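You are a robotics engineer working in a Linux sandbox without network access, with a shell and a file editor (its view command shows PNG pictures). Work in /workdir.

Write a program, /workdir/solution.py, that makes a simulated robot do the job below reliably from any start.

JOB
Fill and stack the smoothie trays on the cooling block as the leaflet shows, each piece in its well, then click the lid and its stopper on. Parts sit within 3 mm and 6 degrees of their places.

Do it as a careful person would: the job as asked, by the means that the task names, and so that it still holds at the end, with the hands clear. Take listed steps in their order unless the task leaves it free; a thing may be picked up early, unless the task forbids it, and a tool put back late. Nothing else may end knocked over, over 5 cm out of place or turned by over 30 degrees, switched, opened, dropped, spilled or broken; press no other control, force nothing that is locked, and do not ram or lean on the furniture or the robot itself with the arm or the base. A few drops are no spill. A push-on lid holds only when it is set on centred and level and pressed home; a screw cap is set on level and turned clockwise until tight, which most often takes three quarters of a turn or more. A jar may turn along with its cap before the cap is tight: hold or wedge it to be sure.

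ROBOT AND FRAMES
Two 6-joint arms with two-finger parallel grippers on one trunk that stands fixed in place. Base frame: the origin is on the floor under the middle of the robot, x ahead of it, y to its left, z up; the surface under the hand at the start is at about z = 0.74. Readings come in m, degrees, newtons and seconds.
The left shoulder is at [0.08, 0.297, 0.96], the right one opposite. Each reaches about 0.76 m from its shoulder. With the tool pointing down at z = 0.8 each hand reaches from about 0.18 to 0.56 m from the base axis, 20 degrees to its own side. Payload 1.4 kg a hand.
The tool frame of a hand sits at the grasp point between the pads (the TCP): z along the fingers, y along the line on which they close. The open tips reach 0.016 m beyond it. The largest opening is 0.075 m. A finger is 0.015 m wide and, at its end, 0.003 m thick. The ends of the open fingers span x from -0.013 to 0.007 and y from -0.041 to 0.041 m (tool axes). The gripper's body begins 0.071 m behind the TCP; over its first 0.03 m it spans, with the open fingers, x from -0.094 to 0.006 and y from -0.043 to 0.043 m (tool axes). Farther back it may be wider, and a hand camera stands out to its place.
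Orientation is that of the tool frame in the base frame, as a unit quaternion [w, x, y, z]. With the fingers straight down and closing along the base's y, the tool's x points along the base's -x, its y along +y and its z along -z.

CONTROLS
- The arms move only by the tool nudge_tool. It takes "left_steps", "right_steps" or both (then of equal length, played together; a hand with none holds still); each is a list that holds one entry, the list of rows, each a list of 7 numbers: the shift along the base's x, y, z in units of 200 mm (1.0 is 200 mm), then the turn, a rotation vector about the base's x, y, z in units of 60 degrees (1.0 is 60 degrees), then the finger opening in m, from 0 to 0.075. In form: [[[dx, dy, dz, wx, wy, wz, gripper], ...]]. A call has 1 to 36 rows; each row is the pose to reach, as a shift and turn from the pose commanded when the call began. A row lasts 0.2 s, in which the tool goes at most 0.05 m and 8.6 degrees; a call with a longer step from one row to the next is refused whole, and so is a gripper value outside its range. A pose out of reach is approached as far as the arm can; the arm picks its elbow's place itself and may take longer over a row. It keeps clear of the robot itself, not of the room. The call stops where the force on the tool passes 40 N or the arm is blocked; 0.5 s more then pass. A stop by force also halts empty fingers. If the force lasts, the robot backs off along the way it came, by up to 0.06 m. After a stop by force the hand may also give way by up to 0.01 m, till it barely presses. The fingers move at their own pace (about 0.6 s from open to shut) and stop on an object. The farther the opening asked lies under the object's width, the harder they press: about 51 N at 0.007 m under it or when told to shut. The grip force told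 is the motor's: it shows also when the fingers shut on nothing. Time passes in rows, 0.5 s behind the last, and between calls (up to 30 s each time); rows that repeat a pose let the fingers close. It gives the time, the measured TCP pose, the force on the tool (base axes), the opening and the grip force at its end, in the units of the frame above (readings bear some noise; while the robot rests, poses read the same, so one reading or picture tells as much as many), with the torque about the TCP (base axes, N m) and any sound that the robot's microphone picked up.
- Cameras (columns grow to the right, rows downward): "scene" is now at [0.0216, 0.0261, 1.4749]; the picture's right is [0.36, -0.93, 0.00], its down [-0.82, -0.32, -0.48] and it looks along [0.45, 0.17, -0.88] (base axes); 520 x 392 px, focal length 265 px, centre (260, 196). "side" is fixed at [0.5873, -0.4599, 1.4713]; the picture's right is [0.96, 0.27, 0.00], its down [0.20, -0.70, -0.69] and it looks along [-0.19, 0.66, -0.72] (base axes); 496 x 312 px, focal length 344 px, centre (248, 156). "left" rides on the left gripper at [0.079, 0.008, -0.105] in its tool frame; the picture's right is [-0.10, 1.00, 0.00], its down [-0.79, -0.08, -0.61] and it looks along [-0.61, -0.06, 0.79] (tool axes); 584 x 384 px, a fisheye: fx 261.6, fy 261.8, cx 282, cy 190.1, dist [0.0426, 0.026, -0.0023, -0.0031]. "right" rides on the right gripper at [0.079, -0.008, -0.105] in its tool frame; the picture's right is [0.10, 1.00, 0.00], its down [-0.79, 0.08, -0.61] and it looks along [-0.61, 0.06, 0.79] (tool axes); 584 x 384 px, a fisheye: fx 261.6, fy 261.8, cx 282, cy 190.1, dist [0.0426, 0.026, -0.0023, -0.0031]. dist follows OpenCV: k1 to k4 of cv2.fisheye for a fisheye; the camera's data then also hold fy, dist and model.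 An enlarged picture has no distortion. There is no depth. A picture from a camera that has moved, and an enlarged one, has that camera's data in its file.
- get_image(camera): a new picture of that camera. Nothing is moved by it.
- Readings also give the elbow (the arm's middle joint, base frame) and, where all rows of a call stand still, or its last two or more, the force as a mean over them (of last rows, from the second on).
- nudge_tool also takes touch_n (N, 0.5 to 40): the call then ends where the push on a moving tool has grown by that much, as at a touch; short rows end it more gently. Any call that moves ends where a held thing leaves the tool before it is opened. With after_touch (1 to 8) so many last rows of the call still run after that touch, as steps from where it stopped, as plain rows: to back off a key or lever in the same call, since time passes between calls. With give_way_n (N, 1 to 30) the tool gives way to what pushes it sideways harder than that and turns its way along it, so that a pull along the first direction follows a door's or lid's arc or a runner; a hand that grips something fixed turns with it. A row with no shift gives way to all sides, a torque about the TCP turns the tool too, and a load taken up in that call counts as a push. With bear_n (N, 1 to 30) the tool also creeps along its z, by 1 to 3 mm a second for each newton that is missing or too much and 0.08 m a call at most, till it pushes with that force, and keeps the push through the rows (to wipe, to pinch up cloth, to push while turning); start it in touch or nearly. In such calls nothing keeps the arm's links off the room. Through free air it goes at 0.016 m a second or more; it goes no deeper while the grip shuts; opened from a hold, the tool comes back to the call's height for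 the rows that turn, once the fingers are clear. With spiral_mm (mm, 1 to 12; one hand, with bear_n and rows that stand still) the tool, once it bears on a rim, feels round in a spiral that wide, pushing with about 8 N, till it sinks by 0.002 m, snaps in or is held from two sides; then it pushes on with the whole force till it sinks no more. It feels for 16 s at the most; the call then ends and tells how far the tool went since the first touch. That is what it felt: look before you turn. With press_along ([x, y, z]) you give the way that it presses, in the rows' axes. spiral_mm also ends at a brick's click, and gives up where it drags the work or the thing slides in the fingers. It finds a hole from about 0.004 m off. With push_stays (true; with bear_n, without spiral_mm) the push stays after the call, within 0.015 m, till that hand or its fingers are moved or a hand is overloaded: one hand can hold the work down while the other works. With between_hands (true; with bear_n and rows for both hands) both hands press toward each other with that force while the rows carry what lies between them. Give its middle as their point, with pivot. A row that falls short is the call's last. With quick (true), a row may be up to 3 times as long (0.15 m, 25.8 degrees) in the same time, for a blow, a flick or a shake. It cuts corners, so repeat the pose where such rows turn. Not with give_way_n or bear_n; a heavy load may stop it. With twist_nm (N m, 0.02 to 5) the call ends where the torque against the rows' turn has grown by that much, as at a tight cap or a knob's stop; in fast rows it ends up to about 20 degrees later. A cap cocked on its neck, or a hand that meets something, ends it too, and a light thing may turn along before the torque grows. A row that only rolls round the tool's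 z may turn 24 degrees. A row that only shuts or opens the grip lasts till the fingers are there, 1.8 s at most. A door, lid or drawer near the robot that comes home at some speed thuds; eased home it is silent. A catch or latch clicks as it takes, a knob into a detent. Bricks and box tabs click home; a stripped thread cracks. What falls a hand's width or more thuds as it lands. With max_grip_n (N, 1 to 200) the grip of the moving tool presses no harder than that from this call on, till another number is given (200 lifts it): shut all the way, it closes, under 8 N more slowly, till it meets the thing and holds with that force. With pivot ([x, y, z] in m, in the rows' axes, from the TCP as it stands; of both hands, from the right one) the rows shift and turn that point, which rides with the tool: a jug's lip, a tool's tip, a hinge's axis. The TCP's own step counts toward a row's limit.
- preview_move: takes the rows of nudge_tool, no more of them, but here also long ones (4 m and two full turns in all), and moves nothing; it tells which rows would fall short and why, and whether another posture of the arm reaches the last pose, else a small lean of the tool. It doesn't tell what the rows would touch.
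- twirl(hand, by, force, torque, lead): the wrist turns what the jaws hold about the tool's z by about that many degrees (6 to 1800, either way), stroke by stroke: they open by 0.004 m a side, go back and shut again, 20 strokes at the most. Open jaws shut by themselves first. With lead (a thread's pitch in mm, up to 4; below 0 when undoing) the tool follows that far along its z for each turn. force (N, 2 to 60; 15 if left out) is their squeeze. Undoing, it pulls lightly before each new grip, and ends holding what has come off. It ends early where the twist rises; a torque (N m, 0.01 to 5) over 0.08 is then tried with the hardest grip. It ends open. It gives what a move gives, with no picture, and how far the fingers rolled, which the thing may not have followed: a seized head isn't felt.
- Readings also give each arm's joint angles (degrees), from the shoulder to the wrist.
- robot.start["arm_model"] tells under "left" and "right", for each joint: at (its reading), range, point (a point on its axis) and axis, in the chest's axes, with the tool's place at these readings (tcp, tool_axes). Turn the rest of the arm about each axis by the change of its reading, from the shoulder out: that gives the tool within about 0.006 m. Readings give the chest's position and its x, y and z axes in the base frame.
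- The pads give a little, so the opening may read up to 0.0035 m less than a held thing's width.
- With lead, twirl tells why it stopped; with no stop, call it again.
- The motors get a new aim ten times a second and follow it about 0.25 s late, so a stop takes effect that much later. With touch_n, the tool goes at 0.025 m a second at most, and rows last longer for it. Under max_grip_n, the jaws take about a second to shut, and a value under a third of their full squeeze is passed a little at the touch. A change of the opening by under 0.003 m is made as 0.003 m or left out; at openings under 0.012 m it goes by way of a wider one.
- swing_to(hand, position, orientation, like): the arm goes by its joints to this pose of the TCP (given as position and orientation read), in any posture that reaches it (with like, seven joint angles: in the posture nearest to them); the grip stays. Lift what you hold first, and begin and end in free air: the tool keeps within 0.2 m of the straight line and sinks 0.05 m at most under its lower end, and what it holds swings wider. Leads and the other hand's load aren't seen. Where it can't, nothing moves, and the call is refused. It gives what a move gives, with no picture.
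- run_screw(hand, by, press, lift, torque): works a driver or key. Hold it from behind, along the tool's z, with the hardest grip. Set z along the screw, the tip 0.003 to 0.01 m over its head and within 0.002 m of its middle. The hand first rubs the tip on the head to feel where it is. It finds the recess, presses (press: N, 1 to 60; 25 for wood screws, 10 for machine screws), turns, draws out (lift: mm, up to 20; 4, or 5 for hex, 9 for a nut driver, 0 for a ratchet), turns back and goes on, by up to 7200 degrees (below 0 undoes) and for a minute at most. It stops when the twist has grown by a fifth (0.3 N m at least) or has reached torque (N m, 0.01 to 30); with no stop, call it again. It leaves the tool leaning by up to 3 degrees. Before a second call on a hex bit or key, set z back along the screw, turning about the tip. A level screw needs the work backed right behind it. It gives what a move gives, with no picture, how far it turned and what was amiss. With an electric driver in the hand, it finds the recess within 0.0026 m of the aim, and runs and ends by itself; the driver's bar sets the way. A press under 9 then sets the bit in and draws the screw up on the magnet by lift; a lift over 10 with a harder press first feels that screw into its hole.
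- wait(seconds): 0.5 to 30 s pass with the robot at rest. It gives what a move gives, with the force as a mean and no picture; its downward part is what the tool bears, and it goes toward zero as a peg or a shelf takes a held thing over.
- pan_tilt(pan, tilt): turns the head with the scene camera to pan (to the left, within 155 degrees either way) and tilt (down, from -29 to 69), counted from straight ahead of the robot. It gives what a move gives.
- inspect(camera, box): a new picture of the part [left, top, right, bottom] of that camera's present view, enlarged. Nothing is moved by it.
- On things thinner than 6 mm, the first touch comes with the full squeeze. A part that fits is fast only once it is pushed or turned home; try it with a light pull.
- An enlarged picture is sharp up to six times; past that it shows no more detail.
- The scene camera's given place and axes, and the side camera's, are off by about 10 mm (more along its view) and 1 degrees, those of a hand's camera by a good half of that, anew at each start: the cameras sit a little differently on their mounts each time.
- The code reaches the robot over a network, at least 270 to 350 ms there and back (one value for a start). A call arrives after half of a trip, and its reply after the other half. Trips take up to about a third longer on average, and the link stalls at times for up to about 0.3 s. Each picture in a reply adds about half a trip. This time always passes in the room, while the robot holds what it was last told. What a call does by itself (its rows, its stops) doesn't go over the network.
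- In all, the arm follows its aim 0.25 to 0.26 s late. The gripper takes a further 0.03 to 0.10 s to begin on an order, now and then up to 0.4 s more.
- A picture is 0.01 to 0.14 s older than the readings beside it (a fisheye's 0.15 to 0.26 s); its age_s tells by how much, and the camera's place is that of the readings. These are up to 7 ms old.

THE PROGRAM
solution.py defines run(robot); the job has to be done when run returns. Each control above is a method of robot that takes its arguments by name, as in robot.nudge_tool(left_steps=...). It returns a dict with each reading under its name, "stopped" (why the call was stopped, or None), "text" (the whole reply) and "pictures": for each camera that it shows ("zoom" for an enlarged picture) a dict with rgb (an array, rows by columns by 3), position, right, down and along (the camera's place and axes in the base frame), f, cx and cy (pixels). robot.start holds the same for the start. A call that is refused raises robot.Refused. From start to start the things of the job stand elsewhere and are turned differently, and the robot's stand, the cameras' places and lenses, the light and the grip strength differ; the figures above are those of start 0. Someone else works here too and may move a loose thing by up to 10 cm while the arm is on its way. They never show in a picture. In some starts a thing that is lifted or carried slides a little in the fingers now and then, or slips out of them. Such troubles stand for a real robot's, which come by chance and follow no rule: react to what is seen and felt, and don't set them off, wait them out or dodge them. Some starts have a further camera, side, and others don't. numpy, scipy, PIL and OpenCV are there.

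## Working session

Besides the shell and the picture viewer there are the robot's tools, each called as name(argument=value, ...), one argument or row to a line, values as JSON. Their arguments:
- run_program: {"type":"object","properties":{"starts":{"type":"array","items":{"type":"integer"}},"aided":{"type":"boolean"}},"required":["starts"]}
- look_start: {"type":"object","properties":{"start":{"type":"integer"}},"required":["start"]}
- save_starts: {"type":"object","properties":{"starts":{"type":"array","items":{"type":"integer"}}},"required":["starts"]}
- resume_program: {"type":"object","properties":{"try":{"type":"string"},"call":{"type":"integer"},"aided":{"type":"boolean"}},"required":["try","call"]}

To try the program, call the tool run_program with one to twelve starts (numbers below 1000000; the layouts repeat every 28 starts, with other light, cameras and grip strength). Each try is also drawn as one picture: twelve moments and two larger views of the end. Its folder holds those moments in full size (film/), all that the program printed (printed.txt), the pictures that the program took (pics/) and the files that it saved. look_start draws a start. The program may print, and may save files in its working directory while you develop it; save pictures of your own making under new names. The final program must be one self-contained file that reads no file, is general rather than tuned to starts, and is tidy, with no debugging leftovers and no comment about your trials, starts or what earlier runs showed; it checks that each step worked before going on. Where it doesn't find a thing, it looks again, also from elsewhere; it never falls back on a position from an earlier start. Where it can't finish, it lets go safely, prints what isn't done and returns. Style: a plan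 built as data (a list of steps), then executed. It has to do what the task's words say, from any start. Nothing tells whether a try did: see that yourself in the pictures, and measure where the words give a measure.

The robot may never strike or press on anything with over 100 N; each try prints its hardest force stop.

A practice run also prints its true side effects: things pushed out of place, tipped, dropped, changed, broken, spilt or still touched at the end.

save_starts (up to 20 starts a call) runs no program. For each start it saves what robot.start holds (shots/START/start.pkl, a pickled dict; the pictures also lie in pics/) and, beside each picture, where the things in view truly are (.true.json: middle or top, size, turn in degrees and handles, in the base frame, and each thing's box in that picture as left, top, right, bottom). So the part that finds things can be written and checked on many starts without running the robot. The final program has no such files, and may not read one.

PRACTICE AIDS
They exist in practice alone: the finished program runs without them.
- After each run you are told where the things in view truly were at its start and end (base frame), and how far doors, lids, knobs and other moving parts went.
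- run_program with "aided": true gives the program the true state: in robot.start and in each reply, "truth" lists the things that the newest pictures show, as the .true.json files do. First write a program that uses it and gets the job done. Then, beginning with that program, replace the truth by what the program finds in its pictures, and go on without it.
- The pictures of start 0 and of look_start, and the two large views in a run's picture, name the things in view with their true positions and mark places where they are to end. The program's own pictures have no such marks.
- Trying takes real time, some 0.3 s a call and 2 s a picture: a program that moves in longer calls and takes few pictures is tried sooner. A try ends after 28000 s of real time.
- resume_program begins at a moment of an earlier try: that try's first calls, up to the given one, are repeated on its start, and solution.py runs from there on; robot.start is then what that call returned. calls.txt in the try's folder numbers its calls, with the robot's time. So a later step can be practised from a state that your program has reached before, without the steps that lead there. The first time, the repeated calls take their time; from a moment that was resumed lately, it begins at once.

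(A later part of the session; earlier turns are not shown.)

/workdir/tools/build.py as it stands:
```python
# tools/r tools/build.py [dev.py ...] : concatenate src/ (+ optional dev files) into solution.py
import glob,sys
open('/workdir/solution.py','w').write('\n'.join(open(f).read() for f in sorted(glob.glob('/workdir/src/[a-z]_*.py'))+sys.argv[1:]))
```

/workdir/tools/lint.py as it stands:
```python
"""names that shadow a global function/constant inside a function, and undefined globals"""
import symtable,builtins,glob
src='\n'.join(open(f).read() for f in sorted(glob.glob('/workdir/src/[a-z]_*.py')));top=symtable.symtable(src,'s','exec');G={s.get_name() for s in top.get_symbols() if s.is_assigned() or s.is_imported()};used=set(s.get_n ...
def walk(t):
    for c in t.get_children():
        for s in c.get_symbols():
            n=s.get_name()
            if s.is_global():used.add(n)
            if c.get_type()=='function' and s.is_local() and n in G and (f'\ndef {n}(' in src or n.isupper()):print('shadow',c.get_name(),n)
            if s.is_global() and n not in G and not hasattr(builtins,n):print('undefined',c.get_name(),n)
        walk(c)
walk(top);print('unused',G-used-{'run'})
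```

```bash
cd /workdir; cat src/f_room.py
```

```text
# ---------------------------------------------------------------- finding things

SURE, LIKELY = 0.42, 0.35
IN_A_WELL = freedom(0.004, 0.3, 10, 0.0003)


@dataclass(eq=False)
class Thing:
    """support: how well the pictures bear its pose out; 0 where the pose is only reckoned."""
    kind: str
    pose: np.ndarray
    support: float = 0.0

    @property
    def place(self):
        return self.pose[:3, 3]

    @property
    def middle(self):
        return transform(self.pose, SHAPES[self.kind].middle)


def small_things(view, kinds, z, table_edge, expected=False):
    """The patches in a view that have the colour and about the outline of a small part with its middle at height z.

    A part that is expected there may be half hidden. Else the stopper has to stand alone, unlike a patch in a cloth's pattern.
    """
    height, width = view.hidden.shape
    pixels = np.stack(np.meshgrid(np.arange(width), np.arange(height)), -1)
    points, usable = view.on_plane(pixels, z), ~view.hidden & (view.on_plane(pixels, TABLE_Z)[..., 0] > table_edge)
    scale = view.scale(points[height // 2, width // 2])
    tone = chroma(cv2.GaussianBlur(view.rgb, (0, 0), min(0.0013 * scale, 2.5))) - view.cast
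    rival = np.min([colour_distance(tone, colour) for colour in ("grey", "wood")], 0).clip(0, 1.7)
    found = []
    for kind in kinds:
        shape, clearing = SHAPES[kind], 0.022 if kind == "stopper" and not expected else 0.008
        like = (colour_distance(tone, shape.colour) < rival) & usable
        density = cv2.GaussianBlur(like.astype(np.float32), (0, 0), 0.007 * scale)
        peaks = (density == ndimage.maximum_filter(density, int(0.025 * scale) | 1)) & (density > 0.4) & (density < 0.99)
        patch = points[like]
        for centre in points[peaks]:
            for _ in range(3):
                near = patch[norm(patch - centre, axis=1) < 1.2 * shape.radius + 0.003]
                centre = near.mean(0) if len(near) else centre
            if len(near) < 10 or view.shows(view.project(around(centre, 0.012))).mean() < (0.55 if expected else 1):
                continue
            along = np.linalg.eigh(np.cov(near[:, :2].T))[1][:, 1]
            pose = level(centre - shape.middle, np.arctan2(along[1], along[0]))
            covered = view.cover(shape.solids, pose)
            nearby = (norm(patch - centre, axis=1) < shape.radius + clearing).sum()
            overlap = (covered & like).sum() / (nearby + (covered & ~like).sum() - 0.5 * expected * (covered & view.hidden).sum())
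            if overlap > 0.25:
                found.append(Thing(kind, pose, overlap))
    return found


def distinct(things):
    kept = []
    for thing in sorted(things, key=support_of, reverse=True):
        if all(norm(thing.place - other.place) > 0.019 for other in kept):
            kept.append(thing)
    return kept


def drop_of(kind, poses):
    """How far a part's lowest point lies under its origin."""
    return -(poses[..., 2, :3] @ np.vstack(BODIES[kind]).T).min(-1)


def well_seat(tray_pose, well, kind):
    return tray_pose @ frame((*WELLS[well], WELL_FLOOR_Z + drop_of(kind, np.eye(4))))


def around(place, radius):
    return circle(radius, 0, count=12)[0] + place


def apart(kind, pose, other):
    """How far a part's outskirts move between two poses."""
    shift, spin = difference(pose, other)
    return norm(shift) + SHAPES[kind].radius * norm(spin)


def resting_pose(views, thing, floors, may_lie_flat):
    """Fit a small part, lying flat on one of the floors if the pictures allow that, else toppled or leaning."""
    kind, shape = thing.kind, SHAPES[thing.kind]

    def best(places, turns, floors, loose, reach):
        starts = [frame(views[0].on_plane(views[0].project(place), floor + drop_of(kind, axes) + axes[2, :3] @ shape.middle), axes[:3, :3])
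                  @ frame(-shape.middle) for place, axes, floor in product(places, turns, floors)]
        return max((fit(views, shape, start, loose, reach, slack=0.003) for start in starts), key=support_of)

    upright = turn(Z, yaw_of(thing.pose))
    flat = best([thing.middle], [upright], floors, freedom(0.01, 0.3, 20, 0.002 if kind == "stopper" else 0.0007), 0.008)
    if may_lie_flat and flat.support > (0.66 if len(floors) == 1 else 0.72):
        return flat
    places = [thing.middle, transform(flat.pose, shape.middle)]
    sides = [upright @ turn(Z, yaw * DEG) @ turn(X, tilt * DEG)
             for yaw, tilt in product(range(0, 360, 24 if kind in ROUND else 180), TOPPLED_REST[kind])]
    toppled = best(places, sides, [np.mean(floors)], freedom(0.005, 3, 15, 0.001 + np.std(floors)), 0.006)
    if not may_lie_flat:
        return toppled
    slopes = upright @ frame(axes=rotation([0 * X, *around(0, 25 * DEG)[::3]]))
    leaning = best(places[1:], [*slopes, thing.pose, toppled.pose], [min(floors) + 0.002], freedom(0.005, 12, 20, 0.003), 0.005)
    doubts = [(flat, 0), (toppled, 0.045), (leaning, 0.16 if len(floors) == 1 else 0.07)]
    return max(doubts, key=lambda entry: entry[0].support - entry[1])[0]


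def holder_in(view, board):
    """The stopper's wooden ring, told from the wooden board by its dark hole."""
    cell = 0.001
    rgb, points = from_above(view, board[:3, 3], 0.17, BOARD_Z + 0.008, cell)
    radii = norm(np.mgrid[-13:14, -13:14], axis=0)
    ring = ((radii > 6.5) & (radii < 10.8)).astype(np.float32)
    match = np.pad(cv2.matchTemplate(rgb.mean(-1), ring, cv2.TM_CCOEFF_NORMED), 13)
    match *= cv2.blur(view.likeness(rgb, "wood"), (15, 15)) > 0.5
    best = np.unravel_index(match.argmax(), match.shape)
    return [Thing("holder", level(points[best] - 0.004 * Z), match[best])] if match[best] > 0.45 else []


def corner_heights(pose):
    return transform(pose, box((*-RIM_HALF, 0), (*RIM_HALF, 0)))[..., 2]


def nested(thing, base):
    """Whether a tray lies level in the rim of the part below it."""
    offset = inv(base.pose @ frame(RISE[thing.kind] * Z)) @ thing.pose
    return np.abs(corner_heights(offset)).max() < 0.0025 and norm(offset[:2, 3]) < 0.12


class Room:
    """What stands where on the table, as the head camera sees it."""

    def __init__(self, robot):
        self.robot, self.camera = robot, Camera(robot, "scene")
        self.things, self.stacked = [], ["block"]
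        self.board, self.overview, self.stack_view = None, None, None
        self.misalignment, self.relays, self.phantoms = np.eye(4), [], []
        self.turn_head(*HEAD_POSES[0])

    def turn_head(self, pan, tilt):
        self.robot.pan_tilt(pan=pan, tilt=tilt)
        self.head = camera_pose(self.robot.get_image(camera="scene")["pictures"]["scene"])

    @property
    def eye(self):
        return self.head @ self.misalignment

    def look(self, points):
        return self.camera.look(self.eye, points)

    def without_leaflet(self, view):
        """Blank out the leaflet in a view, since its pictures look like the parts."""
        view.hidden = view.cover(LEAFLET[3:], frame(self.board[:3, 3]))
        return view

    def without_walls(self, view, place):
        """Blank out those walls of the stack that stand between a view's camera and a place."""
        pose = self.top.pose
        eye, spot = transform(inv(pose), [view.pose[:3, 3], place])
        for axis, side in product((0, 1), (1, -1)):
            if (side * eye[axis] > RIM_HALF[axis]) != (side * spot[axis] > RIM_HALF[axis]):
                low = np.r_[-RIM_HALF, TABLE_Z - pose[2, 3]]
                low[axis] = RIM_HALF[axis] - WALL
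                view.hidden |= view.cover([tile * [side, side, 1] for tile in tiles(low, (*RIM_HALF, 0.0015))], pose)
        return view

    def all(self, *kinds):
        return [thing for thing in self.things if thing.kind in kinds]

    def the(self, kind):
        if not self.all(kind):
            raise Setback(f"the {kind} is not in sight")
        return self.all(kind)[0]

    @property
    def top(self):
        return self.the(self.stacked[-1])

    def level_camera(self):
        """Correct the camera's height and tilt so that the rims lie level at their known heights."""
        rims = self.all("block", *TRAYS)
        corners = transform(np.array([rim.pose for rim in rims]), box((*-RIM_HALF, 0), (*RIM_HALF, 0)))
        heights = np.array([[USUAL_TOP[rim.kind]] for rim in rims])

        def correction(values):
            return moved(self.eye, values[0] * Z, (*values[1:], 0)) @ inv(self.eye)

        def errors(values):
            return (transform(correction(values), corners)[..., 2] - heights).ravel() / 0.0005

        values = np.zeros(3)
        for loss in ("soft_l1", "cauchy"):
            values = least_squares(errors, values, loss=loss, x_scale=0.01).x
        self.misalignment = inv(self.head) @ correction(values) @ self.eye
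        self.things = []

    def flat_guesses(self, kind, view):
        """Rough poses for the block, a tray or the lid, the likeliest first."""
        shape, stack_z = SHAPES[kind], USUAL_TOP["block"] + sum(RISE[part] for part in {kind, *self.stacked})
        guesses = [thing.pose for thing in self.all(kind)]
        if kind == "lid":
            guesses += [pose for top in self.all(self.stacked[-1]) for pose in lid_guesses(view, top.place, 0.22, stack_z)]
            guesses += [] if kind in self.stacked else lid_guesses(view, (0.45, 0.1), 0.5, USUAL_TOP[kind])
        else:
            depth = BLOCK_HEIGHT if kind == "block" else TRAY_HEIGHT
            for z in {stack_z} if kind in self.stacked else {stack_z, USUAL_TOP[kind]}:
                guesses += [match_box(view, pixels, z, depth)[0] for pixels in blobs(view.mask(shape.colour))[:2]]

        def merit(found):
            return found.support * view.shows(view.project(samples(view, shape, found.pose)[0])).mean()

        rough = [fit([view], shape, guess, freedom(0.01, 1.5, 5, 0.006), 0.012) for guess in guesses]
        return [found.pose for found in sorted(rough, key=merit, reverse=True) if merit(found) > 0.1]

    def find_flat(self, kind, view):
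        """Find the block, a tray or the lid in a view, and refine it in a closer one unless it stands as before."""
        shape, known = SHAPES[kind], self.all(kind)
        if known and known[0].support:
            again = fit([view], shape, known[0].pose, freedom(0.003, 0.1, 2, 0.0003), 0.004)
            if again.support > 0.3 and apart(kind, again.pose, known[0].pose) < 0.0015:
                return known
        for guess in self.flat_guesses(kind, view)[:2]:
            close = self.without_leaflet(self.look(around(guess[:3, 3], 0.125)))
            found = fit([close], shape, guess, freedom(0.01, 3, 3, 0.015), 0.008)
            for spin in around(0, 14 * DEG)[::3] @ guess[:3, :3].T:
                if found.support < 0.55:
                    leaning = fit([close], shape, moved(guess, spin=spin), freedom(0.02, 10, 8), 0.02)
                    found = max(found, leaning, key=support_of)
            if found.support > 0.4:
                half_turn = any(found.pose[:3, 0] @ thing.pose[:3, 0] < 0 for thing in known)
                return [Thing(kind, found.pose @ turn(Z, np.pi * half_turn), found.support)]
        return []

    def find_board(self):
        """Find the board that holds the pieces."""
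        rgb, points = from_above(self.overview, (0.5, 0.0), 0.45, BOARD_Z, 0.003)
        wood = ndimage.binary_closing(self.overview.likeness(rgb, "wood") > 0.5)
        patches = [patch for patch in blobs(wood) if len(patch) > 2000]
        if patches:
            patch = min(patches, key=lambda patch: patch[:, 1].mean())
            centre, sides, degrees = cv2.minAreaRect(points[patch[:, 1], patch[:, 0], :2].astype(np.float32))
            if self.board is None or norm(np.sort(sides)[::-1] - 2 * BOARD_HALF) < 0.012:
                self.board = level((*centre, BOARD_Z), (degrees + 90 * (sides[0] < sides[1])) * DEG)
        if self.board is None:
            raise Setback("the board with the pieces is not in sight")

    @property
    def table_edge(self):
        return self.board[0, 3] - BOARD_HALF[0] - BOARD_TO_TABLE_EDGE

    def floors(self, place):
        """The heights of the surfaces that a small part at this place may rest on."""
        heights = [TABLE_Z]
        slabs = [(self.board, BOARD_HALF, 0)] + [(thing.pose, RIM_HALF, FLOOR_Z[thing.kind]) for thing in self.all(*FLOOR_Z)]
        slabs += [(lid.pose, -0.015, KNOB_HEIGHT - 0.003) for lid in self.all("lid")]
        for pose, half, floor in slabs:
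            local = transform(inv(pose), place)[:2]
            inside = (half - np.abs(local)).min()
            if inside > -0.035:
                heights = heights * int(inside < 0.015) + [transform(pose, (*local, floor))[2]]
        return [height for height in heights if abs(height + 0.01 - place[2]) < 0.035] or heights

    def top_up(self, pose):
        """Of a piece's two look-alike poses the one whose top faces up or, if it is toppled, the way that it fell."""
        fall = self.board[:3, :2] @ (transform(inv(self.board), pose[:3, 3])[:2] / BOARD_HALF) ** 5
        for place, way in self.relays:
            fall = way if norm(place - pose[:3, 3]) < 0.03 else fall
        return pose @ turn(X, np.pi * (pose[:3, 2] @ (fall if tilt_of(pose) > TOPPLED else Z) < 0))

    def find_small(self, view, expected=False):
        """The small parts in a view, other than those on the stack; less is made of one that a hand looked for in vain."""
        top, hidden = self.top, view.hidden
        view.hidden = (hidden | view.cover(LEAFLET[int(expected):], frame(self.board[:3, 3]))
                       | view.cover([box((*-RIM_HALF - 0.002, TABLE_Z - top.place[2]), (*RIM_HALF + 0.002, 0))], top.pose))
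        found, view.hidden = small_things(view, SMALL, BOARD_Z + 0.008, self.table_edge, expected), hidden
        for thing in found:
            height = np.mean(self.floors(thing.place)).clip(0, BOARD_Z + LID_HEIGHT) + drop_of(thing.kind, thing.pose)
            thing.pose[:3, 3] = view.on_plane(view.project(thing.place), height)
            in_vain = sum(kind == thing.kind and norm(place - thing.place) < 0.025 for kind, place in self.phantoms)
            thing.support -= max(thing.support - LIKELY, 0) * (1 - 0.35 ** in_vain)
        return found

    def spotted(self, view, thing):
        """How far from its supposed place a view shows a small part, if it shows it near there."""
        found = small_things(view, [thing.kind], thing.middle[2], self.table_edge, expected=True)
        near = [other for other in found if norm(other.middle - thing.middle) < 0.021]
        return distinct(near)[0].middle - thing.middle if near else None

    def find_on_stack(self, view):
        """The pose of the stack's top in a view, and the small parts on it: those in a well, and any that show beside them."""
        top, found = self.top, []
        pose = fit([view], SHAPES[top.kind], top.pose, freedom(0.003, 1, 2), 0.004).pose
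        view.hidden = hidden = view.hidden | ~view.cover([box((*-RIM_HALF + WALL, 0), (*RIM_HALF - WALL, 0))], pose)
        for kind in PIECES if top.kind in TRAYS else ():
            like = view.mask(kind)
            for seat in [well_seat(pose, well, kind) for well in WELLS if well.startswith("long") == (kind in LONG)]:
                covered = view.cover(BODIES[kind], seat)
                share = (like & covered).sum() / (covered.sum() + 1)
                if share > 0.35:
                    piece = fit([view], SHAPES[kind], seat, IN_A_WELL, 0.005)
                    found += [Thing(kind, piece.pose, 1 + share)] if piece.support > 0.35 else []
        seated = view.cover([transform(thing.pose, 1.12 * BODIES[thing.kind][0]) for thing in found])
        view.hidden, kinds = hidden | seated, {"block": (), "lid": ("stopper",)}.get(top.kind, PIECES)
        found += small_things(view, kinds, pose[2, 3] + FLOOR_Z[top.kind] + 0.009, self.table_edge, expected=True)
        view.hidden = hidden
        return pose, found

    def on_stack(self, thing):
        local = transform(inv(self.top.pose), thing.place)
        return (np.abs(local[:2]) < RIM_HALF).all() and local[2] > WELL_FLOOR_Z

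    def sits(self, kind, seat, leeway=1.0):
        """Whether a piece of this kind lies flat in its seat on top of the stack; in doubt a closer look decides."""
        def fits(view):
            found = fit([view], SHAPES[kind], seat, IN_A_WELL, 0.005)
            shift, spin = np.divide(difference(found.pose, seat), leeway)
            return found.support > 0.38 / leeway and norm(shift) < 0.0021 and (kind in ROUND or abs(spin[2]) < 8 * DEG)

        there = any(norm(thing.place - seat[:3, 3]) < 0.012 for thing in self.all(kind))
        return there and (fits(self.stack_view) or fits(self.look(around(seat[:3, 3], 0.03))))

    def follow_stack(self):
        """Find the top of the stack again, and move along with it what is known to lie on it."""
        top = self.top
        for found in self.find_flat(top.kind, self.look(around(top.place, 0.25))):
            motion = found.pose @ inv(top.pose)
            for thing in list(filter(self.on_stack, self.things)):
                thing.pose = motion @ thing.pose

    def survey_flats(self, clicked=()):
        """Find the trays, the lid and the top of the stack; the arms have to be out of the way."""
        view = self.overview = self.look(box((0.24, -0.4, TABLE_Z), (0.75, 0.84, BOARD_Z + TRAY_HEIGHT)))
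        if self.board is None:
            tones = chroma(from_above(view, (0.55, 0.1), 0.3, TABLE_Z, 0.01)[0]).reshape(-1, 2)
            view.cast = self.camera.cast = commonest_tone(tones, view.cast)
        self.find_board()
        self.without_leaflet(view)
        flats = [thing for kind in RISE if kind not in self.stacked for thing in self.find_flat(kind, view)]
        top = self.all(self.stacked[-1])
        over = [thing for thing, base in product(flats, top) if norm(thing.place - base.place) < 0.1]
        if over and (nested(over[0], top[0]) if over[0].kind in TRAYS else over[0].kind in clicked):
            self.stacked.append(over[0].kind)
            self.things = flats
        else:
            self.things = flats + (top if over else self.find_flat(self.stacked[-1], view) or top)

    def survey_small(self):
        """Find the pieces, the stopper and its holder: on the board, and wherever else one seems to lie."""
        found = [thing for thing in distinct(self.find_small(self.overview)) if thing.support > LIKELY]
        views = [self.look(box((-0.13, -0.2, 0), (0.13, 0.2, 0)) + self.board[:3, 3] + ahead * X) for ahead in (-0.09, 0.11)]
        holders = [holder for view in views for holder in holder_in(view, self.board)]
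        for place in [thing.place for thing in found] + [place for place, _ in self.relays[-1:]]:
            if not any(view.shows(view.project(around(place, 0.02))).all() for view in views):
                views.append(self.look(around(place, 0.13)))
        for thing in found:
            thing.support *= 0.6
        self.stack_view = self.look(around(self.top.place - 0.01 * Z, 0.115))
        self.top.pose, on_stack = self.find_on_stack(self.stack_view)
        found += holders + [thing for view in views for thing in self.find_small(view)] + on_stack
        self.things += distinct([thing for thing in found if thing.support > LIKELY])

    def search(self, kind):
        """Look for a part all over the table, patch by patch and with the head turned other ways."""
        best = []
        for pan, tilt in HEAD_POSES[::-1]:
            self.turn_head(pan, tilt)
            found = []
            for left, top in product((0, 150, 300), (30, 180)) if kind in SMALL else ():
                found += self.find_small(self.camera.enlarge(self.eye, (left, top, left + 220, top + 166)))
            if kind not in SMALL:
                found += self.find_flat(kind, self.without_leaflet(self.camera.enlarge(self.eye, (0, 0, 520, 392))))
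            best = distinct([thing for thing in found if thing.kind == kind and thing.support > SURE])[:1] or best
        return best
```

View /workdir/runs/050_start425/film.png

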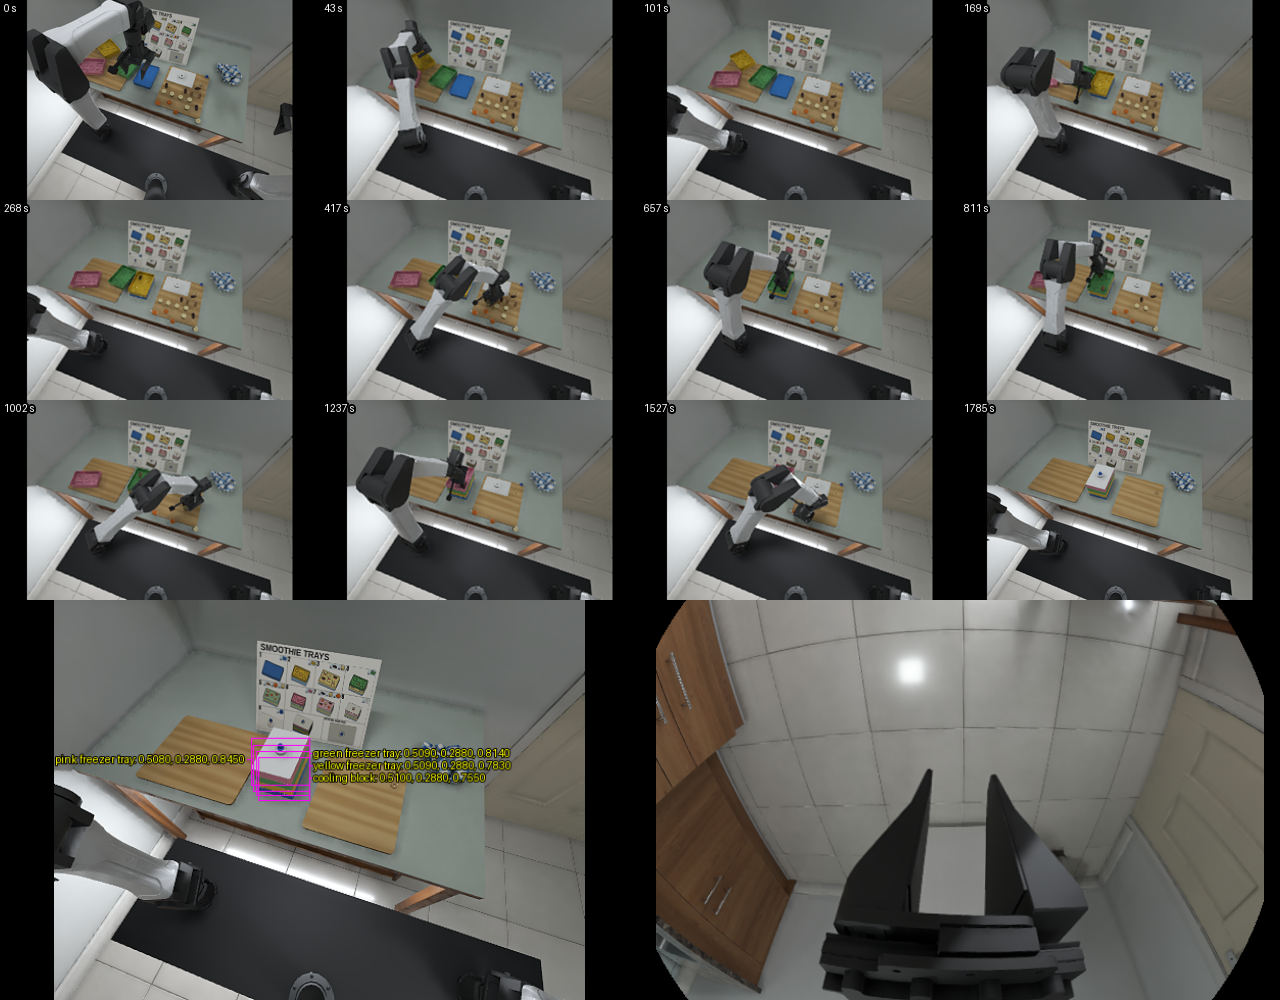

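```bash
cd /workdir; tools/r tools/lint.py; tools/r tools/build.py; cp solution.py solution_051.py; wc solution.py; grep -n -i -E "truth|pickle|open\(|import " solution.py; awk 'length>135' solution.py | wc -l
```

```text
undefined top self
unused {'SIDE'}
  2069  12629 107051 solution.py
7:from collections import Counter, namedtuple
8:from contextlib import suppress
9:from dataclasses import dataclass, field
10:from itertools import product
12:import cv2
13:import numpy as np
14:from numpy.linalg import inv, norm
15:from scipy import ndimage
16:from scipy.optimize import least_squares
17:from scipy.spatial.transform import Rotation
890:    def open(self, opening):
1773:            arm.open(grasp.opening)
1807:        grasp.arm.open(grasp.opening)
1934:                arm.open(arm.shut_from)
3
```

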